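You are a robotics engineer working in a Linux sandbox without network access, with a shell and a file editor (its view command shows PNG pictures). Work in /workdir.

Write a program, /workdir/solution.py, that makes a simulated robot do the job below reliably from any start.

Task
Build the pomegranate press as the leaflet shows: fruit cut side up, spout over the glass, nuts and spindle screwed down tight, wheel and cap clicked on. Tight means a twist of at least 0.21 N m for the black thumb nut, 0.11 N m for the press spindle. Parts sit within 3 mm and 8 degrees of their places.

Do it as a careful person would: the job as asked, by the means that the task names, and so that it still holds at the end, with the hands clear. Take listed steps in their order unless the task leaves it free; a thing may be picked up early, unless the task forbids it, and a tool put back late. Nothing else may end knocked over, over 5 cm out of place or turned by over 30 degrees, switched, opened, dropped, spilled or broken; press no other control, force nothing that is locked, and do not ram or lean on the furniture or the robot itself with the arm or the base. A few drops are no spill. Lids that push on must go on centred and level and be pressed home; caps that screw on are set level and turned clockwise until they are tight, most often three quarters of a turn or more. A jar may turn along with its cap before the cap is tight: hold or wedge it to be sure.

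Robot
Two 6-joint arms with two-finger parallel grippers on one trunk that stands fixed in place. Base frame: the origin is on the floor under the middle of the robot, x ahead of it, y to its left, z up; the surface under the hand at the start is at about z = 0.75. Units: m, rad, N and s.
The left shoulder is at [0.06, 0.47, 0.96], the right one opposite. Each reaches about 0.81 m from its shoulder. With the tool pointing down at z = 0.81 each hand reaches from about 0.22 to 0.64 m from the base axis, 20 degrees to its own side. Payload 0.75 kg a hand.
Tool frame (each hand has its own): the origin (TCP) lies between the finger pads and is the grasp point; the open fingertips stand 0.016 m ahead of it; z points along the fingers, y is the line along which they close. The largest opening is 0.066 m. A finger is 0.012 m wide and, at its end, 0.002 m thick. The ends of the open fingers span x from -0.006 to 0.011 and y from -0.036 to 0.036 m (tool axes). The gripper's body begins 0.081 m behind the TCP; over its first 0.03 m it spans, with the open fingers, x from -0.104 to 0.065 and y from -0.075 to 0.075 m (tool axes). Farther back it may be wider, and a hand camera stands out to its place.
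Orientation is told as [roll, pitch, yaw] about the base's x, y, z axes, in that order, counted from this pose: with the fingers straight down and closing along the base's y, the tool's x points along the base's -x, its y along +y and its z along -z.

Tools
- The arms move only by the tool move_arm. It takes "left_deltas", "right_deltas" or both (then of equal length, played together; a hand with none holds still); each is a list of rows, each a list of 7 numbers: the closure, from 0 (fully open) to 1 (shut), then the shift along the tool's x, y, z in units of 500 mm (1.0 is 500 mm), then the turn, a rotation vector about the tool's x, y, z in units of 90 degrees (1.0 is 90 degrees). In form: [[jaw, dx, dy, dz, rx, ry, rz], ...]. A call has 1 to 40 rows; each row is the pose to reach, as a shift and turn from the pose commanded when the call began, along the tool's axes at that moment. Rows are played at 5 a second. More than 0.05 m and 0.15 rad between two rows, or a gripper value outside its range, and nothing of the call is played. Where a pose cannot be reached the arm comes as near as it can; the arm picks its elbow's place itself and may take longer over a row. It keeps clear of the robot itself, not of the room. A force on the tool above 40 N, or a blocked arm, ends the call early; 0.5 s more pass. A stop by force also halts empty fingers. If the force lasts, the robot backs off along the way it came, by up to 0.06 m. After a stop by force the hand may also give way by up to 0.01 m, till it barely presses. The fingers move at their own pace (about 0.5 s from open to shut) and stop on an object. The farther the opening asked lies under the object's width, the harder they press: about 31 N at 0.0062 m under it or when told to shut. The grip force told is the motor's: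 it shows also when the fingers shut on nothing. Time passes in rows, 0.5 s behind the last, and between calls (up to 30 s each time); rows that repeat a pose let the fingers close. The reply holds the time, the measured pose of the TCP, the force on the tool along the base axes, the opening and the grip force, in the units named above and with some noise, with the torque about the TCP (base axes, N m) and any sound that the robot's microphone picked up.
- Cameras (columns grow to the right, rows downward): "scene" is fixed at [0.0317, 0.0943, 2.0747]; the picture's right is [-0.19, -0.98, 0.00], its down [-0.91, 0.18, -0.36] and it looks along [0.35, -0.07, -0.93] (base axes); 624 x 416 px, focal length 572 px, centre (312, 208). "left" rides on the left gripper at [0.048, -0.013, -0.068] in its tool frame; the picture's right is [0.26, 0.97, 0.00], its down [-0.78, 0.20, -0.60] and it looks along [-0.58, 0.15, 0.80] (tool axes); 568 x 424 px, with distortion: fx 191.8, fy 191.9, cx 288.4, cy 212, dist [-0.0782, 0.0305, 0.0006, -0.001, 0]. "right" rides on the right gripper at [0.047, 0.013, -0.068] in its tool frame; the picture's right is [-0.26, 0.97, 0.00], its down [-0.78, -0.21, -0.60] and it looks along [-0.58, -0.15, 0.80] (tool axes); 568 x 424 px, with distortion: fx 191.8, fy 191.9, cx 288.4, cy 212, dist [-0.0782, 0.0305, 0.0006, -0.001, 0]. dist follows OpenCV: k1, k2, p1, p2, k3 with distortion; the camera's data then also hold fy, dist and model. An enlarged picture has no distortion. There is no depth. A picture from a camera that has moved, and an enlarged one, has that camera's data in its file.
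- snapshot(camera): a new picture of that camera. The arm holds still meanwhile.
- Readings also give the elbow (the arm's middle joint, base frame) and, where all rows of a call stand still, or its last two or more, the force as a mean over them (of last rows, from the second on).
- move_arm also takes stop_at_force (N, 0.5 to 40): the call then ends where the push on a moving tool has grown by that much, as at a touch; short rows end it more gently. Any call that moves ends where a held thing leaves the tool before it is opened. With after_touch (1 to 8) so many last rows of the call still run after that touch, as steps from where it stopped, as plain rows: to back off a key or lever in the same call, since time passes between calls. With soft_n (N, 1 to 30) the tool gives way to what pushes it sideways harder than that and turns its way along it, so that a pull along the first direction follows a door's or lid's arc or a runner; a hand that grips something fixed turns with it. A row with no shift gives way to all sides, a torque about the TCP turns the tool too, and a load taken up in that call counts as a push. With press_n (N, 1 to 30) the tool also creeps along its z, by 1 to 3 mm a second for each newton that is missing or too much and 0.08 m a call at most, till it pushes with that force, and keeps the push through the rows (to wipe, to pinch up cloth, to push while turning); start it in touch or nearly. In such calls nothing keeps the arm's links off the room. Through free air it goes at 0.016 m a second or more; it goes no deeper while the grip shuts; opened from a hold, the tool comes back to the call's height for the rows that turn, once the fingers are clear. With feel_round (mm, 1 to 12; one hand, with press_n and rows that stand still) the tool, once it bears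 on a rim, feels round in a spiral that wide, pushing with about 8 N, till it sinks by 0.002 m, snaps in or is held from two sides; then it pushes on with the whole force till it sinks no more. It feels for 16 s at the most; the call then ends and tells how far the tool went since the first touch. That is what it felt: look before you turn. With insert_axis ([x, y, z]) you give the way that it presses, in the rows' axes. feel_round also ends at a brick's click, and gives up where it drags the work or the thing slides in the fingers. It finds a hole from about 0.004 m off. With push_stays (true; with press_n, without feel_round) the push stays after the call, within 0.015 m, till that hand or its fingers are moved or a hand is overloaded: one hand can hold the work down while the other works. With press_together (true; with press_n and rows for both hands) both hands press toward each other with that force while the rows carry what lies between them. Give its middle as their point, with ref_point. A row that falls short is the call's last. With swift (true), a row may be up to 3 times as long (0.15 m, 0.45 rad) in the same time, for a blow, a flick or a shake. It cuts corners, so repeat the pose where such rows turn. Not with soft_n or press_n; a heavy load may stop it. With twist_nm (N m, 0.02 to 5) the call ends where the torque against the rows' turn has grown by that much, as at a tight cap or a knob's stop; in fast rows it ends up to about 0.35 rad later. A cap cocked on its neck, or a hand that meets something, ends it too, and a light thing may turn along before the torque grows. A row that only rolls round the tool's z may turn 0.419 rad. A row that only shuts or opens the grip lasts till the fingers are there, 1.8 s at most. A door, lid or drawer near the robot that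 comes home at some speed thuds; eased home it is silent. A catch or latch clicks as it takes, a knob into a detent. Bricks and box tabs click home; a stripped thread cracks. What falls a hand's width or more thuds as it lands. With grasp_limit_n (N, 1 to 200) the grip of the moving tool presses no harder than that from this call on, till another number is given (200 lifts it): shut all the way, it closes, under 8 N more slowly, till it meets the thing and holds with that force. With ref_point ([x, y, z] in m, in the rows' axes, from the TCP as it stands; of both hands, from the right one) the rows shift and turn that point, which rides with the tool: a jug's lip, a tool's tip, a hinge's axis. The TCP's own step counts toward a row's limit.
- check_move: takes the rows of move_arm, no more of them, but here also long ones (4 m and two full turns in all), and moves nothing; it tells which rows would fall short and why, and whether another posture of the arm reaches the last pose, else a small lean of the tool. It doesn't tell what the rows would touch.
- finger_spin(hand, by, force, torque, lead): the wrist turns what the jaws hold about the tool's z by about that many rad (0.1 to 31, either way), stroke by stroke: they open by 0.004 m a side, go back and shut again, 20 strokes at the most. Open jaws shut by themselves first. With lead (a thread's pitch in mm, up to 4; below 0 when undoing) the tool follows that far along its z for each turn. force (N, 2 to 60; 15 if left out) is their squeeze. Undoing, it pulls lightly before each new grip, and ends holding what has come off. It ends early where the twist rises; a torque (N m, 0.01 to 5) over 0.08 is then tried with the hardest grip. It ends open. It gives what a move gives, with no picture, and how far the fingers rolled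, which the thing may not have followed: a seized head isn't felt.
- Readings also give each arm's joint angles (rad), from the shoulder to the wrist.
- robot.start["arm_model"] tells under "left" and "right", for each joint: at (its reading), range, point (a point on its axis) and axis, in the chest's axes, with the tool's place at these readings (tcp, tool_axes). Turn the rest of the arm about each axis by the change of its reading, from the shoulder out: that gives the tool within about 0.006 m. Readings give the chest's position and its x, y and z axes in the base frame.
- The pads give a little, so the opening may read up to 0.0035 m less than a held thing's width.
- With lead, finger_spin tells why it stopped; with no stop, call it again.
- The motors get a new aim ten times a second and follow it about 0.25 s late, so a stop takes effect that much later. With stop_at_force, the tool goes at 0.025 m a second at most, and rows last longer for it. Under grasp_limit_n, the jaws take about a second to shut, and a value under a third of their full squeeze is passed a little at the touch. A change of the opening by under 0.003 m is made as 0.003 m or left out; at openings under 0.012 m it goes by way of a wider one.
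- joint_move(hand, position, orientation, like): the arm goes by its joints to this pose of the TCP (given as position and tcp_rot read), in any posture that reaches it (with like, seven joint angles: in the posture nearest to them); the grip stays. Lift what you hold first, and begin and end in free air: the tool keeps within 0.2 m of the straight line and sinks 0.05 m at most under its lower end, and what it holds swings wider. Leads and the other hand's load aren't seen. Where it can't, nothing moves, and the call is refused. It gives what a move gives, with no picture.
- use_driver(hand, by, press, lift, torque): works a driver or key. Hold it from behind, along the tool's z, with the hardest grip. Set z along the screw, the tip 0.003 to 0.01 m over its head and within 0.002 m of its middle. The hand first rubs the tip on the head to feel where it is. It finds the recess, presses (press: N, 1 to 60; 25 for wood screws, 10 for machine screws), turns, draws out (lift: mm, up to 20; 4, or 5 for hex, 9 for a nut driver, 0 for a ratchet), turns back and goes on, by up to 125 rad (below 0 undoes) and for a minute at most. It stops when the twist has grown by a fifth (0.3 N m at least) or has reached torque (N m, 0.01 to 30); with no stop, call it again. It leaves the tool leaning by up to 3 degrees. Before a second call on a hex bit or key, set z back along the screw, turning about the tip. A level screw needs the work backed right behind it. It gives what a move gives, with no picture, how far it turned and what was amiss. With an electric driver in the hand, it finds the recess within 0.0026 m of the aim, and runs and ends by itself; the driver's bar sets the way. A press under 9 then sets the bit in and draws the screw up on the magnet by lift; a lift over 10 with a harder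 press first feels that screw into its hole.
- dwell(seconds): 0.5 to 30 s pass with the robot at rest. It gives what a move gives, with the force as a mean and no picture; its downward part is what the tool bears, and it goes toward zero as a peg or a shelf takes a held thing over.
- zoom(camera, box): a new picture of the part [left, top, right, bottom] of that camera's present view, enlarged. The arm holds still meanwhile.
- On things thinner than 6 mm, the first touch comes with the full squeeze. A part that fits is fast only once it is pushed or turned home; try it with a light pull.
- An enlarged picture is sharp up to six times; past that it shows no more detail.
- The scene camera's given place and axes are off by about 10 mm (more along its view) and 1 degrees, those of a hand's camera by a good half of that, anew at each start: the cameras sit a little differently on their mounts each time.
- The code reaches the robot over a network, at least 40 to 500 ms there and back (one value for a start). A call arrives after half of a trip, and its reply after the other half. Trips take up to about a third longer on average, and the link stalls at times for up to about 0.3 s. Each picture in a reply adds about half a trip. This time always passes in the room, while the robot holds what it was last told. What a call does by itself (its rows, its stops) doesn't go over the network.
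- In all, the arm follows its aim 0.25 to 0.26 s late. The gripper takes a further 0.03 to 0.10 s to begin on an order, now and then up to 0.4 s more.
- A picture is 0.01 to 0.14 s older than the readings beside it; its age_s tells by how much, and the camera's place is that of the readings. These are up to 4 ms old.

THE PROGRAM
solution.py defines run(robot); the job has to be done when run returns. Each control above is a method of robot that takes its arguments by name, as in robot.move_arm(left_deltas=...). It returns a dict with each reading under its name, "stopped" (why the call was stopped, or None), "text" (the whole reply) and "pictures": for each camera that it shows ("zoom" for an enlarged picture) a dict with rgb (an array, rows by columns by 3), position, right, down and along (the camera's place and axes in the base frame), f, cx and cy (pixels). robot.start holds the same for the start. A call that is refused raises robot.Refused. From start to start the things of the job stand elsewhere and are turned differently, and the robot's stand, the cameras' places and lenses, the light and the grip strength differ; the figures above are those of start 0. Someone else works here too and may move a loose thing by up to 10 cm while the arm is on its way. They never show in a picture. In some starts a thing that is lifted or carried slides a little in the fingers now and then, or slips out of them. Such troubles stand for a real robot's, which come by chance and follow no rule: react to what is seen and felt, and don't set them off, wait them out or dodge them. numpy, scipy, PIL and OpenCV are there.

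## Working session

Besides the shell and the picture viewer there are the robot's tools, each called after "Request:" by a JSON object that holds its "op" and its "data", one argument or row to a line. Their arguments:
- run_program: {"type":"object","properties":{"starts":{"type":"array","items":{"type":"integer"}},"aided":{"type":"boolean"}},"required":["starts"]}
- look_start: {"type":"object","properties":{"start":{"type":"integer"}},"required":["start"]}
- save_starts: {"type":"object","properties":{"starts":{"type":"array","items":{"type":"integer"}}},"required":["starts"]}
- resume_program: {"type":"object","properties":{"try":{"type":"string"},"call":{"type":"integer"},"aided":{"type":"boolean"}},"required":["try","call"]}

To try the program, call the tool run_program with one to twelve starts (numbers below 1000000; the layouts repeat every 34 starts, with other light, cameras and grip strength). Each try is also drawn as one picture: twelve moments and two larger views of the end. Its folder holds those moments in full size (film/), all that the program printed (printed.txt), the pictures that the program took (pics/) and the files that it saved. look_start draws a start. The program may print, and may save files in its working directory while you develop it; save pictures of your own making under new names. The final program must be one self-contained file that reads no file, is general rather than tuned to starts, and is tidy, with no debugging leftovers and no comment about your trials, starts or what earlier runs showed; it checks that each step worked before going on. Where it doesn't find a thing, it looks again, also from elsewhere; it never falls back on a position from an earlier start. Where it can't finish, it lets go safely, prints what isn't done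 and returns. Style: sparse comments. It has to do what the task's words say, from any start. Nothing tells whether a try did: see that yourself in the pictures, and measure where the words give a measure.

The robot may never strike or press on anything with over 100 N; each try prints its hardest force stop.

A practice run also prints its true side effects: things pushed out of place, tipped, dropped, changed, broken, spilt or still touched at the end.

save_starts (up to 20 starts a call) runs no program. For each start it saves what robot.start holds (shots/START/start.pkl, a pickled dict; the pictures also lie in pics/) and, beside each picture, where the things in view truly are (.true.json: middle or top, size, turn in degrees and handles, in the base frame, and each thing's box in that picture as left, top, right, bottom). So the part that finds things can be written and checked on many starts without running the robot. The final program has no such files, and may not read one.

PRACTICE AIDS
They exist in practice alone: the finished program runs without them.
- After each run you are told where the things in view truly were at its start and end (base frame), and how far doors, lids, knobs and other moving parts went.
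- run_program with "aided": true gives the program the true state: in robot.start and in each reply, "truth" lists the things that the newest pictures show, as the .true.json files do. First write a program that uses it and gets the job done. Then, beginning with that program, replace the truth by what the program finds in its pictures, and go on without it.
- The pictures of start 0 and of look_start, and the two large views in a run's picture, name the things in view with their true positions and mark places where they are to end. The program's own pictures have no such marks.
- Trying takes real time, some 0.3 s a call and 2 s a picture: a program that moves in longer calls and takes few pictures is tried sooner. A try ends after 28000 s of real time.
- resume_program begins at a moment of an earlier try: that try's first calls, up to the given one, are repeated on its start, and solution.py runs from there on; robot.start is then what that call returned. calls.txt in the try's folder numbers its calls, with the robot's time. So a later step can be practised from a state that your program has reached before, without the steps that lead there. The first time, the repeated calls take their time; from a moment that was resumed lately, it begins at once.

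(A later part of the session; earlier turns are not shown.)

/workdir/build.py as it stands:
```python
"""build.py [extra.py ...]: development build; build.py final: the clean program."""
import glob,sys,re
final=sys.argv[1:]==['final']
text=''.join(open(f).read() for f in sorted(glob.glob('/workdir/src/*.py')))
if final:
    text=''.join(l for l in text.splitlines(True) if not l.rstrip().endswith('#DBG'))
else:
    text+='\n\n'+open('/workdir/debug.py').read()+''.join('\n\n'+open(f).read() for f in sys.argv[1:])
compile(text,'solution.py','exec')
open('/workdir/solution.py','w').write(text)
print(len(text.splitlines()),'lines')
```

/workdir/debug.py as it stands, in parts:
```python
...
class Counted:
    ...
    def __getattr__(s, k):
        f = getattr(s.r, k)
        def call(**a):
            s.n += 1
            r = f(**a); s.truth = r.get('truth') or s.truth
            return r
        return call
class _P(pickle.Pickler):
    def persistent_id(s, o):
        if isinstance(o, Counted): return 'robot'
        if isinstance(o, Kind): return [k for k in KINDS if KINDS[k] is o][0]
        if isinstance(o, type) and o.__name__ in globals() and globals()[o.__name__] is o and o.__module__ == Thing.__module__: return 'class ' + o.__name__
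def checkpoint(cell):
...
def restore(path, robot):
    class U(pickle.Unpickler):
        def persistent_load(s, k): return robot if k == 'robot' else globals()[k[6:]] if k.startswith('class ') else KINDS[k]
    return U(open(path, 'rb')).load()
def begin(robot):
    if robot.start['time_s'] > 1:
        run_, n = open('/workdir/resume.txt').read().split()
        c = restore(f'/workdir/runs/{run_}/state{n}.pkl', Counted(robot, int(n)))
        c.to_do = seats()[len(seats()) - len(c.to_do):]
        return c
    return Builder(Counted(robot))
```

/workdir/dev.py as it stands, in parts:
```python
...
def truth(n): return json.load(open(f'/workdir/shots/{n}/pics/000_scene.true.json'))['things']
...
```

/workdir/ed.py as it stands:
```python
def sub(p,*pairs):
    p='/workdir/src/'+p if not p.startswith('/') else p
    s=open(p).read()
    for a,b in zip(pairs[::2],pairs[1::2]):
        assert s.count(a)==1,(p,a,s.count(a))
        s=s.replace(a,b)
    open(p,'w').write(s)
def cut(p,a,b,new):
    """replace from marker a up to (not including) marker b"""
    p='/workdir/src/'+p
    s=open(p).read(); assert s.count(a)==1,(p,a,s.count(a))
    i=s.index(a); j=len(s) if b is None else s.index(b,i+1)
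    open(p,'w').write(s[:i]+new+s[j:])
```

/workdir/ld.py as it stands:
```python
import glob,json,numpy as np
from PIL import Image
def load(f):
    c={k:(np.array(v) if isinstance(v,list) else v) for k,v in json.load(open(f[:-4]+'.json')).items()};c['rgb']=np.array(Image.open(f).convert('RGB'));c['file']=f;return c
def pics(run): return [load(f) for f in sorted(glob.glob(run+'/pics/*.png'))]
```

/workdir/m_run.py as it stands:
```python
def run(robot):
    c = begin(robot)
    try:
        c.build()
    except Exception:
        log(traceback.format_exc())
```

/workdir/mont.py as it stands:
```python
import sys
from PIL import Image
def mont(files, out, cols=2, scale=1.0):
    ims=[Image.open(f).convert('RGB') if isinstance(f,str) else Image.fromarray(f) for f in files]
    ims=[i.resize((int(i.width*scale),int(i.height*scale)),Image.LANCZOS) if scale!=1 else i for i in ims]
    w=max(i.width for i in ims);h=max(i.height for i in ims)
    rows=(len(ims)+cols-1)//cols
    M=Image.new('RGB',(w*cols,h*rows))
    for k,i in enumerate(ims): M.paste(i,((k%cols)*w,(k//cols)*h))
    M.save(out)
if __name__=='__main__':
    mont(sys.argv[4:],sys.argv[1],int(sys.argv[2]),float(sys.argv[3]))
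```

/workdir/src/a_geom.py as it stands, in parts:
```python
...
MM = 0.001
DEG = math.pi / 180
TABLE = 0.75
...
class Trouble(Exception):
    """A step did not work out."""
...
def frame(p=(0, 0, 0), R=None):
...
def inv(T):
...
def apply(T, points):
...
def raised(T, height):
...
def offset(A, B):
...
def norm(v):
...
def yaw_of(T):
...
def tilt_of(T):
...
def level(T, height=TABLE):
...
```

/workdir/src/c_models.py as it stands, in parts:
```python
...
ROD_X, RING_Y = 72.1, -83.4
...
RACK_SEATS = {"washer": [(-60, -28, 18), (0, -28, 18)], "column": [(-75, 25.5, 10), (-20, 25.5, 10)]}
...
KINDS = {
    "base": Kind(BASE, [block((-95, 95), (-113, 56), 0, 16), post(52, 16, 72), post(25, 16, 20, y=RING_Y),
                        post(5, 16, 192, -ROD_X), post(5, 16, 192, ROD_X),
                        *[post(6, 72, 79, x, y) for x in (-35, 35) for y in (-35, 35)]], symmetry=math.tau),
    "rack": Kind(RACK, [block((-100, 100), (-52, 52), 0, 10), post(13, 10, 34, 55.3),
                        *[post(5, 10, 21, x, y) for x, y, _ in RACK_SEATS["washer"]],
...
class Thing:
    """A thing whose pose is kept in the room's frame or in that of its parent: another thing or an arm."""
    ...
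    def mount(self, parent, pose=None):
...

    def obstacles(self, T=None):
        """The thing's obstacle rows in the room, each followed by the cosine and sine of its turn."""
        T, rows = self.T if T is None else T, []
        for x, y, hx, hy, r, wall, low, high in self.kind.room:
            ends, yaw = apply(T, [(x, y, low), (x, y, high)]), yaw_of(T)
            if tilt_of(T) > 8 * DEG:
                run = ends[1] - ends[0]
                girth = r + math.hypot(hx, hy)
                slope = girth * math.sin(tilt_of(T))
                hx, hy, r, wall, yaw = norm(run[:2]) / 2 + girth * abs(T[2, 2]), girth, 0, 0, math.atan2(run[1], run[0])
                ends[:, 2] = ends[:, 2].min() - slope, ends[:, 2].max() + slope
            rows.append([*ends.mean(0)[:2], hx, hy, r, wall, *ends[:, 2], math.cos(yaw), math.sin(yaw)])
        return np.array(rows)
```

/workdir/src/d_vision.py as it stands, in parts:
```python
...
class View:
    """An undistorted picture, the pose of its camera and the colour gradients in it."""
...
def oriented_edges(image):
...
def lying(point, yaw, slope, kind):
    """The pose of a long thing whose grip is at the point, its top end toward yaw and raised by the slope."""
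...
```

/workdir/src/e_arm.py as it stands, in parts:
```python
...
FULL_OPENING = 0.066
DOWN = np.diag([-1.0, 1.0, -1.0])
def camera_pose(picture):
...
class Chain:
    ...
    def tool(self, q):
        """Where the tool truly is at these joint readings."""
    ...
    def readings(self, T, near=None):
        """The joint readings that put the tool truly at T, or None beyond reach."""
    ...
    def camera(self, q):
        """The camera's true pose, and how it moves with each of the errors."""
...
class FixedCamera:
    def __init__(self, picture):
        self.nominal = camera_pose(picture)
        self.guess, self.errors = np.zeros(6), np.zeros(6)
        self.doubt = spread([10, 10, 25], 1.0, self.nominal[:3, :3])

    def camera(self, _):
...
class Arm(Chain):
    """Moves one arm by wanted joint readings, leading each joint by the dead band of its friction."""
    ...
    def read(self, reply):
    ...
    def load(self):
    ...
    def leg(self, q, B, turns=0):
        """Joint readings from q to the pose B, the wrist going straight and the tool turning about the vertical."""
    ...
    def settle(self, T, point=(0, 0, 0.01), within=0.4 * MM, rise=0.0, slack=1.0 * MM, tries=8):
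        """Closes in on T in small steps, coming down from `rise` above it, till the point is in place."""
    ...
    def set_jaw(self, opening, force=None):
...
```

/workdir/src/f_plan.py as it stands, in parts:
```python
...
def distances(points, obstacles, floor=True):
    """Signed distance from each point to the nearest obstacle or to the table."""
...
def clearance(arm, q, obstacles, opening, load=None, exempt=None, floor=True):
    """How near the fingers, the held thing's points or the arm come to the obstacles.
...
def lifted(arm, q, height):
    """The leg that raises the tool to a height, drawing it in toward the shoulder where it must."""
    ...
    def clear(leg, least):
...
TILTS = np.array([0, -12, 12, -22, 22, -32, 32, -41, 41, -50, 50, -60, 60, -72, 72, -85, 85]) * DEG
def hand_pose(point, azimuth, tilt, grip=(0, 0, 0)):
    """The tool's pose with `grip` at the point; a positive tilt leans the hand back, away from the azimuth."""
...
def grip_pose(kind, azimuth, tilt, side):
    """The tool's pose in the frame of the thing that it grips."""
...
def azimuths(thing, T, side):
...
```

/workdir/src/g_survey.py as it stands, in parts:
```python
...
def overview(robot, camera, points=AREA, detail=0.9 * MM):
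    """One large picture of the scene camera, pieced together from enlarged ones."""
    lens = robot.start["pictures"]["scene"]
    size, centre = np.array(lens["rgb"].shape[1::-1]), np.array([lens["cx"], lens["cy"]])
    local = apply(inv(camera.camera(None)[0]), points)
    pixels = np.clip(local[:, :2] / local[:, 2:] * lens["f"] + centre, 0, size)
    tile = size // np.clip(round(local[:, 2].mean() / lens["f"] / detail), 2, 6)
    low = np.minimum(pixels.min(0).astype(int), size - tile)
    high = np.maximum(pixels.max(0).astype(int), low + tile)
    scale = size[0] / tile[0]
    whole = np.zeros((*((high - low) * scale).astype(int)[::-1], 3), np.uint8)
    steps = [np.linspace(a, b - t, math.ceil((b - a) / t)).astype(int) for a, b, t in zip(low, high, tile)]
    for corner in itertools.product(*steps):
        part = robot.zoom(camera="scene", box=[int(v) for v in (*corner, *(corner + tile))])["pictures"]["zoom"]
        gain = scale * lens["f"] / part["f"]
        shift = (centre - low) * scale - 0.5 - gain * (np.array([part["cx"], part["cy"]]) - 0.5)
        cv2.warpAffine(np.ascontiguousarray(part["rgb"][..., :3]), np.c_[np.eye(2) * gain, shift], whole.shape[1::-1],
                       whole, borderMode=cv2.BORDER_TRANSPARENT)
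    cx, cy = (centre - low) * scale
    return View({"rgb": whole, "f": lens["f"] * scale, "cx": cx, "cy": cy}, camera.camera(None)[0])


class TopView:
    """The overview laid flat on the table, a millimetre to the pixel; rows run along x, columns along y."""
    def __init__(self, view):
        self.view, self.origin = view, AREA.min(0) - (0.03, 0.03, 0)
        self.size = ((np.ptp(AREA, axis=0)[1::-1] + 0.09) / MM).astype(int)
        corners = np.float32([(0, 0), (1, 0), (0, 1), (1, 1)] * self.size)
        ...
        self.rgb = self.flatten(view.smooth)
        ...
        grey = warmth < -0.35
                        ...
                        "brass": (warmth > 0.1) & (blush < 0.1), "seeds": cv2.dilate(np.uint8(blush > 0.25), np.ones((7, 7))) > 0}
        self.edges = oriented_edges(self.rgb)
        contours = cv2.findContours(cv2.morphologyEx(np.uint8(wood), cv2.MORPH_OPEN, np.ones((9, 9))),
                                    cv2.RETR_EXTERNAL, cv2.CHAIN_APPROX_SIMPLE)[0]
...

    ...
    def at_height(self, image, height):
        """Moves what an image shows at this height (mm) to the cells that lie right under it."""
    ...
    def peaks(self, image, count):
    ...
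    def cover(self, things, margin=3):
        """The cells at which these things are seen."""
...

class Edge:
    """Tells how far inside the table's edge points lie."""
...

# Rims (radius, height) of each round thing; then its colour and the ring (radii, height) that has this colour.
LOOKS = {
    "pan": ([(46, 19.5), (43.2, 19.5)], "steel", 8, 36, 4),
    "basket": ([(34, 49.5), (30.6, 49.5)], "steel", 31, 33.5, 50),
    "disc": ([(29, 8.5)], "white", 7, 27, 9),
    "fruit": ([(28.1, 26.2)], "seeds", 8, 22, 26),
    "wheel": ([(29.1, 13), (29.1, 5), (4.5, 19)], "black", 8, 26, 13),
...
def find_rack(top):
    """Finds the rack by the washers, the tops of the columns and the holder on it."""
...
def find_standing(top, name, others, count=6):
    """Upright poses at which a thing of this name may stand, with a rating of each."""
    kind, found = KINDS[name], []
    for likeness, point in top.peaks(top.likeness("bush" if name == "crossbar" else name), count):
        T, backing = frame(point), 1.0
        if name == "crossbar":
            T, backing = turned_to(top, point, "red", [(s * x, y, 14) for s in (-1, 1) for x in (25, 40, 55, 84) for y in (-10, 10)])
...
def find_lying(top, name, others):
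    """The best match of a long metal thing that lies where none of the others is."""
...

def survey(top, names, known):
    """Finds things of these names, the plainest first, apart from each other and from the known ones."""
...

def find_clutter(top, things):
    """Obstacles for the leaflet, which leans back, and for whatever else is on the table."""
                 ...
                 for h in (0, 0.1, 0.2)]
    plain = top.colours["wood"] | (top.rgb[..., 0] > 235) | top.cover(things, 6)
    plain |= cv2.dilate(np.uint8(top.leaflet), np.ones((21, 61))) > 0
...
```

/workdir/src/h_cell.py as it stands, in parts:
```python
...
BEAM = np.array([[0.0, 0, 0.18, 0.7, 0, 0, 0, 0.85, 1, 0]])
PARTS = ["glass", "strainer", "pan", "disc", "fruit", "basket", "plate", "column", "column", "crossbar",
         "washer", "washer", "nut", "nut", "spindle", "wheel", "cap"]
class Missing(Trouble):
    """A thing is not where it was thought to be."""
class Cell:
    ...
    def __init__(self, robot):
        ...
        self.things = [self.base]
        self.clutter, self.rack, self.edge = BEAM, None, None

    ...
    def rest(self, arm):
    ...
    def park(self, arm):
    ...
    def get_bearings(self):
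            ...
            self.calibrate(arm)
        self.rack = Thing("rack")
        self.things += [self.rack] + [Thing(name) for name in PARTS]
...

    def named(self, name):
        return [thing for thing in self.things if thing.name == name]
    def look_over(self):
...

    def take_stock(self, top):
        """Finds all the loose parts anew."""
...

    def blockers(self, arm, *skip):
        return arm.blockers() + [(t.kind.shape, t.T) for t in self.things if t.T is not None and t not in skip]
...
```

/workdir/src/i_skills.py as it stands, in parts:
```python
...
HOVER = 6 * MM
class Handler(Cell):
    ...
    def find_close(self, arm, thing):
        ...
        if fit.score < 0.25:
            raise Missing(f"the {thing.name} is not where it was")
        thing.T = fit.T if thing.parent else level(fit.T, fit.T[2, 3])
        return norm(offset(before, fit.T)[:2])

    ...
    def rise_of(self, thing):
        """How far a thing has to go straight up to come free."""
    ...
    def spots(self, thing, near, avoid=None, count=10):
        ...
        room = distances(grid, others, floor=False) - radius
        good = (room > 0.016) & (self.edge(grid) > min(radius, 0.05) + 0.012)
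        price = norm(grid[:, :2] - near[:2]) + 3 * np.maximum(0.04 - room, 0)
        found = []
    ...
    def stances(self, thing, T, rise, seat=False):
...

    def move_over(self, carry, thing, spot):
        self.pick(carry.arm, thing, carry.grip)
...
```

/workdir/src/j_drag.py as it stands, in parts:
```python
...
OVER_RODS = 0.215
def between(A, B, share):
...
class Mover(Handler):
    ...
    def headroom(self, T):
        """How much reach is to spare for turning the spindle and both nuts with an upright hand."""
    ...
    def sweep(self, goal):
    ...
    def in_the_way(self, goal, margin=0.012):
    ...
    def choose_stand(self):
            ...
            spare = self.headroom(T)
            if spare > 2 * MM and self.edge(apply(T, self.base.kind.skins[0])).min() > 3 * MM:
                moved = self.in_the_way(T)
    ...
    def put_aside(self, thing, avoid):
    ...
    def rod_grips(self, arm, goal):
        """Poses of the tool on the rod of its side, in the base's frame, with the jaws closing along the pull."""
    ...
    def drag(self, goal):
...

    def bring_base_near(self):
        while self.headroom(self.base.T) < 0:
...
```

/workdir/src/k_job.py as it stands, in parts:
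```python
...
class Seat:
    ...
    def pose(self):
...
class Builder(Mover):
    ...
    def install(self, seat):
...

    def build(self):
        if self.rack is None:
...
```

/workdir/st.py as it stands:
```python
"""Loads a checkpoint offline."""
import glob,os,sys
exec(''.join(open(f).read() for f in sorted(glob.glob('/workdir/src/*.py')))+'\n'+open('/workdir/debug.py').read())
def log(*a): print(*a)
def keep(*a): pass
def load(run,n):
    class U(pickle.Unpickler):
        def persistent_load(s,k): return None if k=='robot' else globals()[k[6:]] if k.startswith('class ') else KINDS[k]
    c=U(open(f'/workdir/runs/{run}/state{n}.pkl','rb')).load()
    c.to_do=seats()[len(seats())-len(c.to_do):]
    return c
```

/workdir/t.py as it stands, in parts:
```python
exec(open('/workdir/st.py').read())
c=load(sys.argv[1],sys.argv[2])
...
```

```bash
cd /workdir && python - <<'EOF'
from ed import *
cut('g_survey.py','class Edge:','# Rims (radius','''class Ground:
    """Tells how far points lie inside the table's edge, and how far from anything but bare table."""

    def __init__(self, top):
        bare = cv2.morphologyEx(np.uint8(top.colours["wood"] | top.glare), cv2.MORPH_CLOSE, np.ones((5, 5))) | (top.inland < 4 * MM)
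        self.origin = top.origin
        self.maps = np.dstack([top.inland, cv2.distanceTransform(bare, cv2.DIST_L2, 5) * MM])[::2, ::2].copy()

    def __call__(self, points):
        cells = np.clip((points - self.origin)[:, :2] / (2 * MM), 0, np.array(self.maps.shape[:2]) - 1).astype(int)
        return self.maps[cells[:, 0], cells[:, 1]].T


''')
sub('g_survey.py',
'''        self.edges = oriented_edges(self.rgb)
''','''        self.edges, self.glare = oriented_edges(self.rgb), self.rgb[..., 0] > 235
''',
'''top.colours["wood"] | (top.rgb[..., 0] > 235) | top''','''top.colours["wood"] | top.glare | top''',
'''    kind, found = KINDS[name], []
    for likeness, point in top.peaks(top.likeness("bush" if name == "crossbar" else name), count):
''','''    kind, found = KINDS[name], []
    shown = top.at_height(np.float32(~top.cover([t for t in others if t.name != "rack"], 0)), kind.top / MM / 2)
    for likeness, point in top.peaks(top.likeness("bush" if name == "crossbar" else name) * shown, count):
''')
cut('g_survey.py','def survey(','def find_clutter','''def survey(top, wanted, known):
    """Finds things like the wanted ones, the plainest first, apart from each other and from the known ones."""
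    found, names = [], [thing.name for thing in wanted]
    options = [(rating, name, T) for name in sorted(set(names) & {*LOOKS, "crossbar"}) for rating, T in find_standing(top, name, known)]

    def familiar(name, T):
        return any(t.name == name and t.T is not None and norm(offset(t.T, T)[:2]) < 7 * MM for t in wanted)

    for rating, name, T in sorted(options, key=lambda option: -option[0] - 0.1 * familiar(*option[1:])):
        thing = Thing(name, T)
        others = np.vstack([t.obstacles() for t in known + found])
        free = distances(apply(T, thing.kind.skin * (0.7, 0.7, 0) + (0, 0, 0.008)), others).min() > 0
        if rating > (0.18 if name == "glass" else 0.3) and free and sum(t.name == name for t in found) < names.count(name):
            if not familiar(name, T):  #DBG
                log(f"found {name} {rating:.2f} {T[:2, 3] * 1e3}")  #DBG
            found.append(thing)
    if "spindle" in names:
        fit = find_lying(top, "spindle", known + found)
        if not familiar("spindle", fit.T):  #DBG
            log(f"found spindle {fit.score:.2f} {fit.T[:3, 3] * 1e3} tilt {tilt_of(fit.T) / DEG:.0f}")  #DBG
        found += [Thing("spindle", fit.T)] if fit.score > 0.48 else []
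    return found


''')
cut('h_cell.py','        self.rack = Thing("rack")','    def named','''        self.rack = Thing("rack", level(find_rack(self.look_over()).T))
        self.things += [self.rack] + [Thing(name) for name in PARTS]
        for name, seats in RACK_SEATS.items():
            for thing, at in zip(self.named(name), seats):
                thing.mount(self.rack, frame(np.array(at) * MM))

''')
cut('h_cell.py','    def take_stock','    def blockers','''    def take_stock(self):
        """Finds the loose parts anew; one that is hidden from above is taken to be where it was last seen."""
        top = self.look_over()
        loose = [t for t in self.things if t.name in PARTS and t.parent is None]
        known = [t for t in self.things if t not in loose]
        found, hidden = survey(top, loose, known), top.cover([t for t in known if t is not self.rack])
        self.clutter, self.ground = np.vstack([BEAM, find_clutter(top, known + found)]), Ground(top)
        pairs = [(1 if old.T is None else norm(offset(old.T, new.T)[:3]), old, new)
                 for old in loose for new in found if old.name == new.name]
        for _, old, new in sorted(pairs, key=lambda pair: pair[0]):
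            if old in loose and new in found:
                old.T = new.T
                loose.remove(old)
                found.remove(new)
        for thing in loose:
            if thing.T is not None and hidden[top.cover([thing], 0)].sum() < 0.25 * top.cover([thing], 0).sum():
                thing.T = None
            log(f"not found {thing.name} {thing.T is not None}")  #DBG

''')
sub('h_cell.py','self.clutter, self.rack, self.edge = BEAM, None, None','self.clutter, self.rack, self.ground = BEAM, None, None')
sub('i_skills.py','''        good = (room > 0.016) & (self.edge(grid) > min(radius, 0.05) + 0.012)
''','''        inland, bare = self.ground(grid)
        good = (room > 0.016) & (np.minimum(inland - 0.012, bare) > min(radius, 0.05))
''',
'''            raise Missing(f"the {thing.name} is not where it was")
        thing.T = fit.T if thing.parent''','''            thing.lose()
        thing.T = fit.T if thing.parent''',
'''            raise Missing(f"the {thing.name} is not where it was")
        thing.T = fit.T
''','''            thing.lose()
        thing.T = fit.T
''')
sub('c_models.py','''    def obstacles(self, T=None):''','''    def lose(self):
        self.pose = self.parent = None
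        raise Trouble(f"the {self.name} is not where it was")

    def obstacles(self, T=None):''')
sub('j_drag.py','self.edge(apply(T, self.base.kind.skins[0])).min()','self.ground(apply(T, self.base.kind.skins[0]))[0].min()')
cut('j_drag.py','    def bring_base_near',None,'''    def bring_base_nearer(self):
        goal = self.choose_stand()
        blocking = self.in_the_way(goal)
        log(f"stand {goal[:2, 3] * 1e3} way {[t.name for t in blocking]}")  #DBG
        if blocking:
            self.put_aside(blocking[0], self.sweep(goal))
        else:
            self.drag(goal)
''')
cut('k_job.py','    def build(self)',None,'''    def step(self):
        if self.rack is None:
            return self.get_bearings()
        self.take_stock()
        if self.headroom(self.base.T) < 0 and all(t.parent is not self.base for t in self.named("column")):
            self.bring_base_nearer()
        elif self.install(self.to_do[0]):
            self.to_do.pop(0)

    def build(self):
        setbacks = 0
        while self.to_do:
            try:
                self.step()
            except Trouble as trouble:
                log("TROUBLE", trouble)  #DBG
                setbacks += 1
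                if setbacks > 2:
                    raise
                self.let_go()
            checkpoint(self)  #DBG
''')
sub('i_skills.py','''    def move_over(''','''    def let_go(self):
        """Gets both hands empty and away from the things."""
        for arm in self.arms:
            if arm.held is not None:
                raise Trouble("holding")
            arm.set_jaw(FULL_OPENING)

    def move_over(''')
sub('/workdir/debug.py','''        c.to_do = seats()[len(seats()) - len(c.to_do):]
''','''        c.to_do = seats()[len(seats()) - len(c.to_do):]
''','''        if isinstance(o, Kind):''','''        if isinstance(o, Ground): return 'none'
        if isinstance(o, Kind):''',
'''return robot if k == 'robot' else globals()[k[6:]]''','''return robot if k == 'robot' else None if k == 'none' else globals().get(k[6:], Ground)''')
sub('/workdir/debug.py','''        if isinstance(o, Ground): return 'none'
''','')
sub('/workdir/st.py','globals()[k[6:]]','globals().get(k[6:],Ground)')
EOF
python build.py m_run.py; echo "016_start0 343" > resume.txt
```

```text
2101 lines
```

Request:
{"op": "resume_program", "data": {
  "try": "016_start0",
  "call": 343
}}

```text
start 0: the program ran to its end; ended at 555 s after 3 calls; force stops 0; side effects: none; picture: runs/017_start0/film.png
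truly, at the start (base frame, m): red press base middle [0.505, 0.005, 0.846], turned -95.0 degrees; small juice glass middle [0.382, 0.265, 0.771], turned 33.0 degrees; small steel strainer middle [0.345, -0.037, 0.761], turned 24.0 degrees; steel juice pan middle [0.503, 0.194, 0.76], turned -165.0 degrees; white drain disc middle [0.73, 0.274, 0.754], turned 107.0 degrees; pomegranate half middle [0.371, 0.162, 0.763], turned 133.0 degrees; perforated press basket middle [0.358, 0.353, 0.775], turned -76.0 degrees; black press plate middle [0.496, 0.364, 0.765], turned 66.0 degrees; red crossbar middle [0.399, -0.231, 0.763], turned -78.0 degrees; press column middle [0.527, -0.154, 0.83], turned -89.0 degrees; brass washer middle [0.474, -0.17, 0.77], turned -89.0 degrees; press column middle [0.528, -0.209, 0.83], turned -89.0 degrees; brass washer middle [0.475, -0.23, 0.77], turned -89.0 degrees; black thumb nut middle [0.609, -0.141, 0.758], turned -152.0 degrees; black thumb nut middle [0.312, -0.152, 0.758], turned 76.0 degrees; press spindle middle [0.618, -0.278, 0.762], turned 153.0 degrees
truly, at the end (base frame, m): red press base middle [0.344, -0.019, 0.846], turned -93.0 degrees; small juice glass middle [0.29, -0.017, 0.787], turned 75.0 degrees; small steel strainer middle [0.291, -0.016, 0.806], turned 19.0 degrees; steel juice pan middle [0.356, -0.02, 0.832], turned -90.0 degrees; white drain disc middle [0.373, -0.02, 0.83], turned 27.0 degrees; pomegranate half middle [0.373, -0.02, 0.848], turned 138.0 degrees; perforated press basket middle [0.373, -0.02, 0.851], turned -74.0 degrees; black press plate middle [0.496, 0.364, 0.765], turned 66.0 degrees; red crossbar middle [0.399, -0.231, 0.763], turned -78.0 degrees; press column middle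 [0.527, -0.154, 0.83], turned -89.0 degrees; brass washer middle [0.474, -0.17, 0.77], turned -89.0 degrees; press column middle [0.528, -0.209, 0.83], turned -89.0 degrees; brass washer middle [0.475, -0.23, 0.77], turned -89.0 degrees; black thumb nut middle [0.609, -0.141, 0.758], turned -152.0 degrees; black thumb nut middle [0.312, -0.152, 0.758], turned 76.0 degrees; press spindle middle [0.618, -0.278, 0.762], turned 153.0 degrees
```

```bash
cd /workdir && ./L 017_start0 120 | grep -v 'sight press'
```

```text
Traceback (most recent call last):
  File "solution.py", line 2099, in run
    c.build()
    ~~~~~~~^^
  File "solution.py", line 2038, in build
    self.step()
    ~~~~~~~~~^^
  File "solution.py", line 2028, in step
    self.take_stock()
    ~~~~~~~~~~~~~~~^^
  File "solution.py", line 1575, in take_stock
    top = self.look_over()
  File "solution.py", line 1569, in look_over
    view = overview(self.robot, self.camera)
  File "solution.py", line 1169, in overview
KeyError: 'scene'
```

```bash
cd /workdir && python - <<'EOF'
from ed import *
sub('g_survey.py','''    lens = robot.start["pictures"]["scene"]
''','''    lens = camera.lens
''')
sub('e_arm.py','''        self.nominal = camera_pose(picture)
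''','''        self.lens, self.nominal = picture, camera_pose(picture)
''')
sub('/workdir/debug.py','''        return c
''','''        if not hasattr(c.camera, 'lens'): c.camera.lens = pickle.load(open('/workdir/shots/0/start.pkl', 'rb'))['pictures']['scene']
        return c
''')
EOF
python build.py m_run.py
```

```text
2102 lines
```

Request:
{"op": "resume_program", "data": {
  "try": "016_start0",
  "call": 343
}}

```text
start 0: the program ran to its end; ended at 651 s after 86 calls; force stops 0; side effects: fp column2 is still touched; picture: runs/018_start0/film.png
truly, at the start (base frame, m): red press base middle [0.505, 0.005, 0.846], turned -95.0 degrees; small juice glass middle [0.382, 0.265, 0.771], turned 33.0 degrees; small steel strainer middle [0.345, -0.037, 0.761], turned 24.0 degrees; steel juice pan middle [0.503, 0.194, 0.76], turned -165.0 degrees; white drain disc middle [0.73, 0.274, 0.754], turned 107.0 degrees; pomegranate half middle [0.371, 0.162, 0.763], turned 133.0 degrees; perforated press basket middle [0.358, 0.353, 0.775], turned -76.0 degrees; black press plate middle [0.496, 0.364, 0.765], turned 66.0 degrees; red crossbar middle [0.399, -0.231, 0.763], turned -78.0 degrees; press column middle [0.527, -0.154, 0.83], turned -89.0 degrees; brass washer middle [0.474, -0.17, 0.77], turned -89.0 degrees; press column middle [0.528, -0.209, 0.83], turned -89.0 degrees; brass washer middle [0.475, -0.23, 0.77], turned -89.0 degrees; black thumb nut middle [0.609, -0.141, 0.758], turned -152.0 degrees; black thumb nut middle [0.312, -0.152, 0.758], turned 76.0 degrees; press spindle middle [0.618, -0.278, 0.762], turned 153.0 degrees
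truly, at the end (base frame, m): red press base middle [0.344, -0.019, 0.846], turned -93.0 degrees; small juice glass middle [0.29, -0.017, 0.787], turned 75.0 degrees; small steel strainer middle [0.291, -0.016, 0.806], turned 19.0 degrees; steel juice pan middle [0.356, -0.02, 0.832], turned -90.0 degrees; pomegranate half middle [0.373, -0.02, 0.848], turned 138.0 degrees; perforated press basket middle [0.373, -0.02, 0.851], turned -74.0 degrees; black press plate middle [0.374, -0.021, 0.877], turned 79.0 degrees; red crossbar middle [0.399, -0.231, 0.763], turned -78.0 degrees; press column middle [0.526, -0.154, 0.83], turned -89.0 degrees; brass washer middle [0.474, -0.17, 0.77], turned -89.0 degrees; press column middle [0.527, -0.21, 0.874], turned -89.0 degrees; brass washer middle [0.475, -0.23, 0.77], turned -89.0 degrees; black thumb nut middle [0.609, -0.141, 0.758], turned -152.0 degrees; black thumb nut middle [0.312, -0.152, 0.758], turned 76.0 degrees; black hand wheel middle [0.313, -0.277, 0.76], turned 12.0 degrees; red centre cap middle [0.292, 0.129, 0.757], turned 124.0 degrees
```

```bash
cd /workdir && ./L 018_start0 150 | grep -v 'sight press'
```

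```text
plan plate [(np.float64(0.6), True)]
pick plate left az 75 tilt -12 1
  sight plate score 0.04 n 362 surprise 0.6 [ 0.1  0.2  0.  -0.1 -0.2 -0. ]
TROUBLE the plate is not where it was
=== checkpoint 360 cpu 5 next plate
found plate 0.54 [415.7 355.9]
plan plate [(np.float64(0.6), True)]
pick plate left az 60 tilt -12 1
  sight plate score 0.87 n 373 surprise 0.9 [-1.  -0.   0.6 -0.2 -0.   0. ]
settle 1 [-0.4  0.   0.4 -0.   0.1 -0.1]
settle 2 [-0.   0.1  1.  -0.  -0.1  0.3]
  sight plate score 0.70 n 320 surprise 0.1 [ 0.1  0.1  0.4 -0.1  0.  -0. ]
settle 7 [ 0.5 -0.1  0.2 -0.2 -0.2  0.1]
  sink [ 0.6  0.   2.6 -0.1 -0.1 -0.3]
  sink [ 0.4 -0.5  0.8 -0.3 -0.2 -0.2]
  sight plate score 0.71 n 456 surprise 0.6 [ 0.7 -1.1  0.7 -0.1 -0.  -0. ]
seated plate [1.1 0.8 0.7] tilt 0.1
=== checkpoint 404 cpu 11 next column
plan column [(np.float64(2.0), True), (np.float64(2.1), True)]
pick column right az 0 tilt -32 1
  sight column score 0.68 n 150 surprise 1.2 [-1.  -0.5  1.6  0.1 -0.1 -0. ]
settle 2 [ 1.1 -0.5  2.3 -0.  -0.1 -0.2]
settle 1 [ 0.7 -0.2  0.2 -0.3  0.3 -0.2]
TROUBLE no free way for the right arm
Traceback (most recent call last):
  File "solution.py", line 2038, in build
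    self.step()
    ~~~~~~~~~^^
  File "solution.py", line 2031, in step
    elif self.install(self.to_do[0]):
         ~~~~~~~~~~~~^^^^^^^^^^^^^^^
  File "solution.py", line 2019, in install
    self.fit_in(way.arm, seat, way.turn)
    ~~~~~~~~~~~^^^^^^^^^^^^^^^^^^^^^^^^^
  File "solution.py", line 1762, in fit_in
    self.travel(arm, self.lookout(arm, tool(seat.rise + HOVER), 0.025), gap=0.012 if attempt == 0 else 0.0)
    ~~~~~~~~~~~^^^^^^^^^^^^^^^^^^^^^^^^^^^^^^^^^^^^^^^^^^^^^^^^^^^^^^^^^^^^^^^^^^^^^^^^^^^^^^^^^^^^^^^^^^^^
  File "solution.py", line 1478, in travel
<run_path>.Trouble: no free way for the right arm

During handling of the above exception, another exception occurred:

Traceback (most recent call last):
  File "solution.py", line 2100, in run
    c.build()
    ~~~~~~~^^
  File "solution.py", line 2044, in build
    self.let_go()
    ~~~~~~~~~~~^^
  File "solution.py", line 1808, in let_go
<run_path>.Trouble: holding
```

```bash
cd /workdir && cat > sim.py <<'EOF'
"""Planning only: ideal arms, no pictures. sim.py [starts]"""
exec(open('/workdir/st.py').read())
LOG=[]
def log(*a): LOG.append(' '.join(map(str,a)))
def checkpoint(c): pass
def over(n):
    d=sorted(glob.glob(f'/workdir/runs/01[12]_start{n}'))[-1]
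    o=pickle.load(open(d+'/over.pkl','rb'));c=pickle.load(open(d+'/cal.pkl','rb'))
    return View(o,c['scene']),c['base']
class R:
    start=pickle.load(open('/workdir/shots/0/start.pkl','rb'))
def _play(s,path,free=True,lead=True,**o):
    s.q=path[-1]; s.rowsum=getattr(s,'rowsum',0)+len(path)
def _jaw(s,opening,force=None):
    s.jaw=1-opening/FULL_OPENING; s.opening=max(opening,s.want)
def _settle(s,T,*a,**k):
    q=s.readings(T,s.q)
    if q is None: log('settle out of reach')
    else: s.q=q
    return 0
Arm.play,Arm.set_jaw,Arm.settle,Arm.want=_play,_jaw,_settle,0.007
class Sim(Builder):
    def setup(s,n):
        v,B=over(n); s.top=TopView(v); s.base.T=B
        for a in s.arms: a.q=s.rest(a)
        s.rack=Thing('rack',level(find_rack(s.top).T)); s.things+=[s.rack]+[Thing(k) for k in PARTS]
        for name,S in RACK_SEATS.items():
            for t,at in zip(s.named(name),S): t.mount(s.rack,frame(np.array(at)*MM))
        Builder.take_stock(s); s.ground.maps[...,1]=1
        sp=s.named('spindle')[0]
        if sp.T is None:
            tr=[t for t in json.load(open(f'/workdir/shots/{n}/pics/000_scene.true.json'))['things'] if 'spindle' in t['name']][0]
            sp.T=lying((*tr['centre'][:2],TABLE+.013),0.5,8*DEG,sp.kind)
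    def look_over(s): return s.top
    def take_stock(s):
        for a in s.arms: s.park(a)
    def find_close(s,arm,thing): arm.want=thing.kind.width; return 0
    def sight_held(s,arm): pass
    def sight_press(s,arm,*a,**k): arm.want=arm.want if arm.held else .007
    def check_seated(s,arm,thing,seat): thing.pose=level(frame(seat.pose()[:3,3],thing.pose[:3,:3]),seat.pose()[2,3]); return True
    def sink(s,arm,goal,depth,speed,**o):
        Builder.sink(s,arm,goal,depth,speed,**o); arm.settle(goal); return 0
    def haul(s,holds,start,end):
        s.base.T=end
        for a,h in zip(s.arms,holds): a.settle(end@h)
        return True
    def let_go(s): raise
exec(open('/workdir/sim_extra.py').read())
def trial(n):
    LOG.clear(); t0=time.time(); c=Sim(R); c.setup(n); err=''
    try: c.build()
    except Exception as e:
        err=traceback.format_exc().splitlines(); err=' '.join(l.split(', in ')[-1] for l in err if ', in ' in l)[-70:]+' '+err[-1]
        pickle.dump(0,open('/dev/null','wb')); c.robot=None
    picks=[l.split() for l in LOG if l.startswith('pick')]
    out=f"{n} {time.time()-t0:.0f}s {[l[6:18] for l in LOG if l.startswith('stand')][-1:]} "+' '.join(f"{p[1][:4]}{p[2][0].upper()}{p[6]}" for p in picks)+'\n      '+err
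    return out.rstrip(),c
if __name__=='__main__':
    from multiprocessing import Pool
    def f(n): return trial(n)[0]
    ns=[int(a) for a in sys.argv[1:]] or [0,1,3,5,6,7,10,12,13,15,16,17,19]
    for o in Pool(2).imap(f,ns): print(o,flush=True)
EOF
echo "import json" > sim_extra.py; export OMP_NUM_THREADS=1 OPENBLAS_NUM_THREADS=1; python sim.py
```

```text
0 44s ['[370.  24.] '] straR0 capL0 glasL0 straR0 panL0 discL-32 discL0 fruiL-12 baskL0 platL0 coluR-41 coluR12 crosR-22 washR-32 washR0 nutR-32 nutR-22
      trial build build step install plan Trouble: no way is found to bring the spindle to its place
1 17s ['[378. -40.] '] glasL-12 straR0
      trial build build step bring_base_nearer put_aside Trouble: there is no place to put the crossbar aside
3 37s ['[378.  40.] '] glasL0 spinR-41 glasL0 straR32 panL22 discL0 fruiL0 baskL0 platL0 coluR-41 coluR12 crosR-22 washR-32 washR0 nutR-32 nutR0 spinR-22 wheeR-22 capR-32
5 19s ['[378. -40.] '] glasL0 straR0
      trial build build step bring_base_nearer put_aside Trouble: there is no place to put the crossbar aside
6 56s ['[370. 144.] '] glasL0 nutL0 capL0 glasL0 straL-12 panL0 discL0 fruiL-12 baskL0 platL-12 coluL-41 coluR-32 crosL-32 washL-32 washR-22 nutL0 nutR-22
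      trial build build step install plan Trouble: no way is found to bring the spindle to its place
7 41s ['[378.  32.] '] glasL0 nutR0 glasL0 straL0 panL22 discL0 fruiL-12 baskL0 platL0 coluR-41 coluR-22 crosR-22 washR-32 washR0 nutR-32 nutR0 spinR-50 wheeR-22 capR-22
10 37s ['[378. -40.] '] capL0 glasL0 straL0 panL-12 discL-12 fruiL-12 baskL0 platL-12 coluR-32 coluR12 crosR0 washR-12 washR0 nutR-12 nutR-22 spinR-41 wheeR0 capL-22
12 26s ['[330. 128.] '] straL-12 nutL0 capR0
      trial build build step bring_base_nearer drag Trouble: the hands cannot reach the rods of the base
13 45s ['[330.  88.] '] straL0 nutR0 capR0 glasL0 straL0 panL0 discL0 fruiL-12 baskL0 platL0 coluL-41 coluR-22 crosR-22 washL-32 washR-12 nutL-12
      trial build build step install pick grasp travel Trouble: no free way for the left arm
15 25s ['[498. 216.] '] glasL-12 straL-22 panL0 discL0 fruiL-12 baskL0 platL-12 coluL-22 coluL-32 crosL-22 washL-12 washL-22 nutL0
      trial build build step install plan Trouble: no way is found to bring the nut to its place
16 33s ['[378.  48.] '] platL0 glasL0 straR41 panL22 discL0 fruiL-12 baskL0 platL0 coluR-41 coluR-22 crosR-32 washR-32 washR0 nutL-12 nutR-12 spinR-50 wheeR-22 capR-22
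17 37s ['[354.  32.] '] straR0 glasL0 straL-12 panL0 discL0 fruiL0 baskL-12 platL0 coluR12 coluR-41 crosR12 washR0 washR-32 nutR0 nutR-32
      trial build build step install plan Trouble: no way is found to bring the spindle to its place
19 50s ['[378.  32.] '] glasL0 discL0 nutR0 nutR0 glasL0 straL-12 panL-12 discL0 fruiL0 baskL0 platL0 coluR-41 coluR12 crosR-22 washR-32 washR0 nutL22 nutR0
      trial build build step install plan Trouble: no way is found to bring the spindle to its place
```

```bash
cd /workdir && cat >> sim_extra.py <<'EOF'
def why(c,st,tilts=TILTS):
    for arm in c.arms:
        out=[]
        for tilt in tilts:
            best=None
            for side in (1,-1) if st.thing.kind.aside else (1,):
              for a in azimuths(st.thing,st.T,side):
                T=st.T@grip_pose(st.thing.kind,a,tilt,side)
                q=arm.readings(T) if T[2,2]<0.1 else None
                if q is None: continue
                top=arm.readings(raised(T,st.rise),q)
                g=clearance(arm,q,st.obstacles,st.opening,exempt=st.own,floor=False)
                if top is not None and (best is None or g>best[0]): best=(g,a)
            if best: out.append(f"{tilt/DEG:.0f}:{best[0]*1e3:.0f}")
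        print('  ',arm.side,' '.join(out))
def explain(c):
    seat=c.to_do[0]
    for t in c.named(seat.name):
        if t.parent is c.base: continue
        print(t.name,t.T[:3,3]*1e3,'axis',t.T[:3,2].round(2).tolist(),'rack',c.rack.T[:2,3]*1e3,round(yaw_of(c.rack.T)/DEG),'in rack',(inv(c.rack.T)@t.T)[:3,3]*1e3)
        why(c,c.stances(t,t.T,c.rise_of(t)))
    print(' seat'); why(c,c.stances(t,c.base.T@seat.pose(),seat.rise+HOVER+2*MM,True))
EOF
cat > t.py <<'EOF'
import sys; ns=[int(a) for a in sys.argv[1:]]; __name__='x'
exec(open('/workdir/sim.py').read())
from multiprocessing import Pool
for n in ns:
    o,c=trial(n); print(n); explain(c)
EOF
export OMP_NUM_THREADS=1 OPENBLAS_NUM_THREADS=1; (python t.py 0 6 17 > t0.txt &  python t.py 19 15 > t1.txt; wait); cat t0.txt t1.txt
```

```text
0
spindle [ 586.8 -271.8  763.5] axis [0.9, -0.44, 0.03] rack [ 498.7 -233.8] -89 in rack [39.  87.7 13.5]
   left 
   right 
 seat
   left 0:6 -12:5 12:5 -22:5 22:5 -32:5 32:5 -41:5 41:5 -50:5 50:5 -60:5 60:5 -72:5 72:5 -85:6 85:5
   right -12:5 12:5 -22:5 22:5 -32:5 32:5 -41:5 41:5 -50:5 50:5 -60:5 60:5 -72:5 72:5 -85:6 85:5
6
spindle [ 661.5 -104.7  756.7] axis [-0.76, 0.63, 0.16] rack [ 496.6 -147.2] -96 in rack [-58.7 159.8   6.7]
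   left 
   right 
 seat
   left 0:6 -12:5 12:5 -22:5 22:5 -32:5 32:5 -41:5 41:5 -50:5 50:5 -60:5 60:5 -72:5 72:5 -85:6 85:5
   right -41:5 41:5 -50:5 50:5 -60:5 60:5 -72:5 72:5 -85:6 85:5
17
spindle [ 594.  -273.8  756.6] axis [0.87, 0.47, 0.14] rack [ 553.2 -246.4] -78 in rack [35.2 34.4  6.6]
   left 
   right 
 seat
   left 0:6 -12:5 12:5 -22:5 22:5 -32:5 32:5 -41:5 41:5 -50:5 50:5 -60:5 60:5 -72:5 72:5 -85:6 85:5
   right -12:5 12:5 -22:5 22:5 -32:5 32:5 -41:5 41:5 -50:5 50:5 -60:5 60:5 -72:5 72:5 -85:6 85:5
19
spindle [648.5  26.2 757.3] axis [-0.2, -0.97, 0.16] rack [ 542.1 -247.8] -76 in rack [-240.9  168.4    7.3]
   left 
   right 
 seat
   left 0:6 -12:5 12:5 -22:5 22:5 -32:5 32:5 -41:5 41:5 -50:5 50:5 -60:5 60:5 -72:5 72:5 -85:6 85:5
   right -12:5 12:5 -22:5 22:5 -32:5 32:5 -41:5 41:5 -50:5 50:5 -60:5 60:5 -72:5 72:5 -85:6 85:5
15
nut [648.1  72.2 750. ] axis [0.0, 0.0, 1.0] rack [512.9 -34.9] -84 in rack [-93.1 145.2   0. ]
   left -41:-25 41:-24 -50:-27 50:-30 -60:-26 60:-21 -72:-57 72:-28
   right 
 seat
   left 0:10 -12:11 12:11 -22:11 22:10 -32:11 32:10 -41:11 41:10 -50:11 50:10 -60:11 60:10 -72:11 72:9 -85:9 85:8
   right -60:11 60:10 -72:11 72:10 -85:9 85:9
```

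```bash
cd /workdir && cat > t2.py <<'EOF'
from dev import *
for n in range(20):
    try: T=truth(n)
    except Exception: continue
    sp=[t for t in T if 'spindle' in t['name']]
    b=[t for t in T if 'base' in t['name']][0]
    D=lambda p:min(math.hypot(p[0]-.06,p[1]-s) for s in(.47,-.47))
    far=sorted([(round(D(t['centre']),2),t['name'].split()[-1]) for t in T if 'base' not in t['name']])[-2:]
    s=sp[0] if sp else None
    print(n,'base',b['centre'][:2],'sp',s and (s['centre'],round(D(s['centre']),2)),far)
print(s)
EOF
python t2.py
```

```text
0 base [0.505, 0.005] sp ([0.618, -0.278, 0.762], 0.59) [(0.64, 'nut'), (0.7, 'disc')]
1 base [0.594, -0.047] sp ([0.502, -0.39, 0.764], 0.45) [(0.57, 'column'), (0.58, 'glass')]
2 base [0.474, 0.009] sp ([0.594, -0.067, 0.761], 0.67) [(0.7, 'glass'), (0.72, 'basket')]
3 base [0.502, 0.0] sp ([0.364, -0.102, 0.762], 0.48) [(0.62, 'nut'), (0.69, 'strainer')]
4 base [0.479, -0.013] sp ([0.428, -0.349, 0.762], 0.39) [(0.61, 'plate'), (0.66, 'nut')]
5 base [0.502, 0.0] sp ([0.644, -0.076, 0.762], 0.7) [(0.7, 'nut'), (0.7, 'spindle')]
6 base [0.561, 0.12] sp ([0.639, -0.085, 0.762], 0.7) [(0.62, 'column'), (0.7, 'spindle')]
7 base [0.52, -0.002] sp ([0.683, -0.321, 0.766], 0.64) [(0.61, 'column'), (0.64, 'spindle')]
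8 base [0.547, 0.078] sp ([0.481, -0.228, 0.766], 0.49) [(0.58, 'column'), (0.61, 'column')]
9 base [0.497, -0.014] sp ([0.51, -0.357, 0.762], 0.46) [(0.63, 'nut'), (0.71, 'basket')]
10 base [0.511, -0.009] sp ([0.514, -0.35, 0.765], 0.47) [(0.59, 'basket'), (0.63, 'nut')]
11 base [0.514, -0.007] sp ([0.385, 0.025, 0.762], 0.55) [(0.59, 'pan'), (0.65, 'nut')]
12 base [0.523, 0.142] sp ([0.439, -0.125, 0.771], 0.51) [(0.62, 'nut'), (0.63, 'column')]
13 base [0.452, 0.081] sp ([0.608, 0.013, 0.762], 0.71) [(0.62, 'column'), (0.71, 'spindle')]
14 base [0.536, -0.002] sp ([0.65, -0.168, 0.762], 0.66) [(0.56, 'column'), (0.66, 'spindle')]
15 base [0.501, 0.2] sp ([0.573, -0.042, 0.762], 0.67) [(0.67, 'spindle'), (0.71, 'nut')]
16 base [0.476, 0.003] sp ([0.507, -0.348, 0.764], 0.46) [(0.62, 'nut'), (0.72, 'strainer')]
17 base [0.528, -0.023] sp ([0.634, -0.252, 0.761], 0.61) [(0.62, 'pan'), (0.64, 'basket')]
18 base [0.502, 0.0] sp ([0.608, -0.266, 0.762], 0.58) [(0.67, 'basket'), (0.71, 'plate')]
19 base [0.5, -0.007] sp ([0.637, -0.001, 0.762], 0.74) [(0.61, 'strainer'), (0.74, 'spindle')]
{'name': 'press spindle', 'centre': [0.637, -0.001, 0.762], 'size': [0.026, 0.026, 0.065], 'yaw': 80.0, 'tilt': 79, 'foot_top_z': [0.743, 0.78], 'box': [303, 137, 314, 148]}
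```

```bash
cd /workdir && cat > t.py <<'EOF'
import sys; __name__='x'
exec(open('/workdir/sim.py').read())
c=load('018_start0',404); c.__class__=Sim
_route=route
def route(arm,start,goal,obstacles,opening,load=None,gap=0.012):
    r=_route(arm,start,goal,obstacles,opening,load,gap)
    if r is None:
        print(start.round(2).tolist(),goal.round(2).tolist(),arm.tool(start)[:3,3]*1e3,arm.tool(goal)[:3,3]*1e3,[clearance(arm,q,obstacles,opening,load) for q in (start,goal)])
        for h in np.arange(1.0,1.2,.04):
            (u,_),(d,_)=lifted(arm,start,h),lifted(arm,goal,h)
            if u is None or d is None: print(h,'none'); continue
            L=[arm.leg(u[-1],arm.tool(d[-1]),t) for t in (0,1,-1)]
            print(h,[None if l is None else (np.abs(l[-1]-d[-1]).max().round(2),round(1e3*min(clearance(arm,q,obstacles,opening,load) for q in l))) for l in L])
    return r
try: c.step()
except Trouble as e: print(e)
print(LOG)
c,=[trial(13)[1]]
EOF
export OMP_NUM_THREADS=1 OPENBLAS_NUM_THREADS=1; python t.py
```

```text
['plan column [(np.float64(2.0), True), (np.float64(2.1), True)]', 'pick column right az 0 tilt -32 1', '  sink [-0. -0. -0.  0.  0.  0.]', '  sink [-0. -0. -3. -0.  0.  0.]']
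[-1.03, -0.61, 2.06, -0.0, 1.7, -0.13] [1.23, 1.07, 0.7, -0.16, 1.53, -0.85] [ 150.  620. 1080.] [279.3 -45.9 803. ] [np.float64(0.21449551803672506), np.float64(0.00952056917893214)]
1.0 [(np.float64(0.0), 56), None, None]
1.04 [(np.float64(0.0), 91), None, None]
1.08 [(np.float64(0.0), 131), None, None]
1.12 none
1.1600000000000001 none
```

```bash
cd /workdir && cat > t.py <<'EOF'
import sys; __name__='x'
exec(open('/workdir/sim.py').read())
o,c=trial(12)
goal=c.choose_stand(); print(c.base.T[:2,3]*1e3,yaw_of(c.base.T)/DEG,goal[:2,3]*1e3,[(t.name,(t.T[:2,3]*1e3).round().tolist()) for t in c.named('column')])
for arm in c.arms:
    g=c.rod_grips(arm,goal); print(arm.side,len(g),[(round(p,1),round(G[2,3],2),round(tilt_of(G@frame(R=DOWN))/DEG)) for p,G in g[:6]])
arm=c.arms[1]; x=ROD_X*MM; others=c.obstacles(c.base)
for h in (0.1,0.125,0.15):
  for tilt in TILTS[7:]:
    for az in np.arange(24)*15:
        G=hand_pose((x,0,h),az*DEG,tilt,(3*MM,0,7*MM)); r=[]
        for s in (0,.33,.67,1):
            T=between(c.base.T,goal,s); q=arm.readings(T@G)
            r.append(None if q is None else (round(1e3*clearance(arm,q,others,.036)),round(1e3*clearance(arm,q,c.base.obstacles(T),.036)),arm.readings(raised(T@G,OVER_RODS-h),q) is not None))
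        if None not in r and abs(G[1,1])>.6 and min(min(v[:2]) for v in r)>-8: print(h,round(tilt/DEG),az,r)
EOF
export OMP_NUM_THREADS=1 OPENBLAS_NUM_THREADS=1; python t.py
```

```text
[552.6 139.1] -88.57155459409601 [330. 128.] [('column', [491.0, -8.0]), ('column', [489.0, -63.0])]
left 40 [(np.float64(3.7), np.float64(0.11), 32), (np.float64(3.7), np.float64(0.11), 41), (np.float64(3.8), np.float64(0.11), 50), (np.float64(3.9), np.float64(0.1), 60), (np.float64(3.9), np.float64(0.11), 60), (np.float64(4.0), np.float64(0.13), 0)]
right 0 []
0.125 -50 345 [(-6, 13, False), (-5, 13, True), (33, 13, True), (84, 13, True)]
0.125 50 165 [(2, 13, False), (-1, 13, True), (37, 13, True), (90, 13, True)]
0.125 -60 315 [(-6, 13, False), (3, 13, True), (69, 13, True), (12, 13, True)]
0.125 60 165 [(-1, 13, True), (-5, 13, True), (27, 13, True), (77, 13, True)]
0.15 -41 330 [(11, 13, False), (16, 13, True), (64, 13, False), (85, 13, False)]
0.15 41 135 [(10, 13, False), (20, 13, True), (72, 13, True), (90, 13, True)]
0.15 -50 345 [(-4, 13, False), (12, 13, True), (49, 13, True), (95, 13, True)]
0.15 50 135 [(-5, 13, True), (16, 13, True), (73, 13, True), (78, 13, True)]
0.15 50 150 [(-5, 13, True), (16, 13, True), (64, 13, True), (92, 13, True)]
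0.15 50 165 [(7, 13, False), (7, 13, True), (50, 13, True), (110, 13, True)]
0.15 -60 345 [(-6, 13, True), (0, 13, True), (38, 13, True), (84, 13, True)]
0.15 60 165 [(2, 13, True), (3, 13, True), (42, 13, True), (96, 13, True)]
0.15 72 165 [(2, 14, True), (-3, 14, True), (30, 14, True), (79, 14, True)]
```

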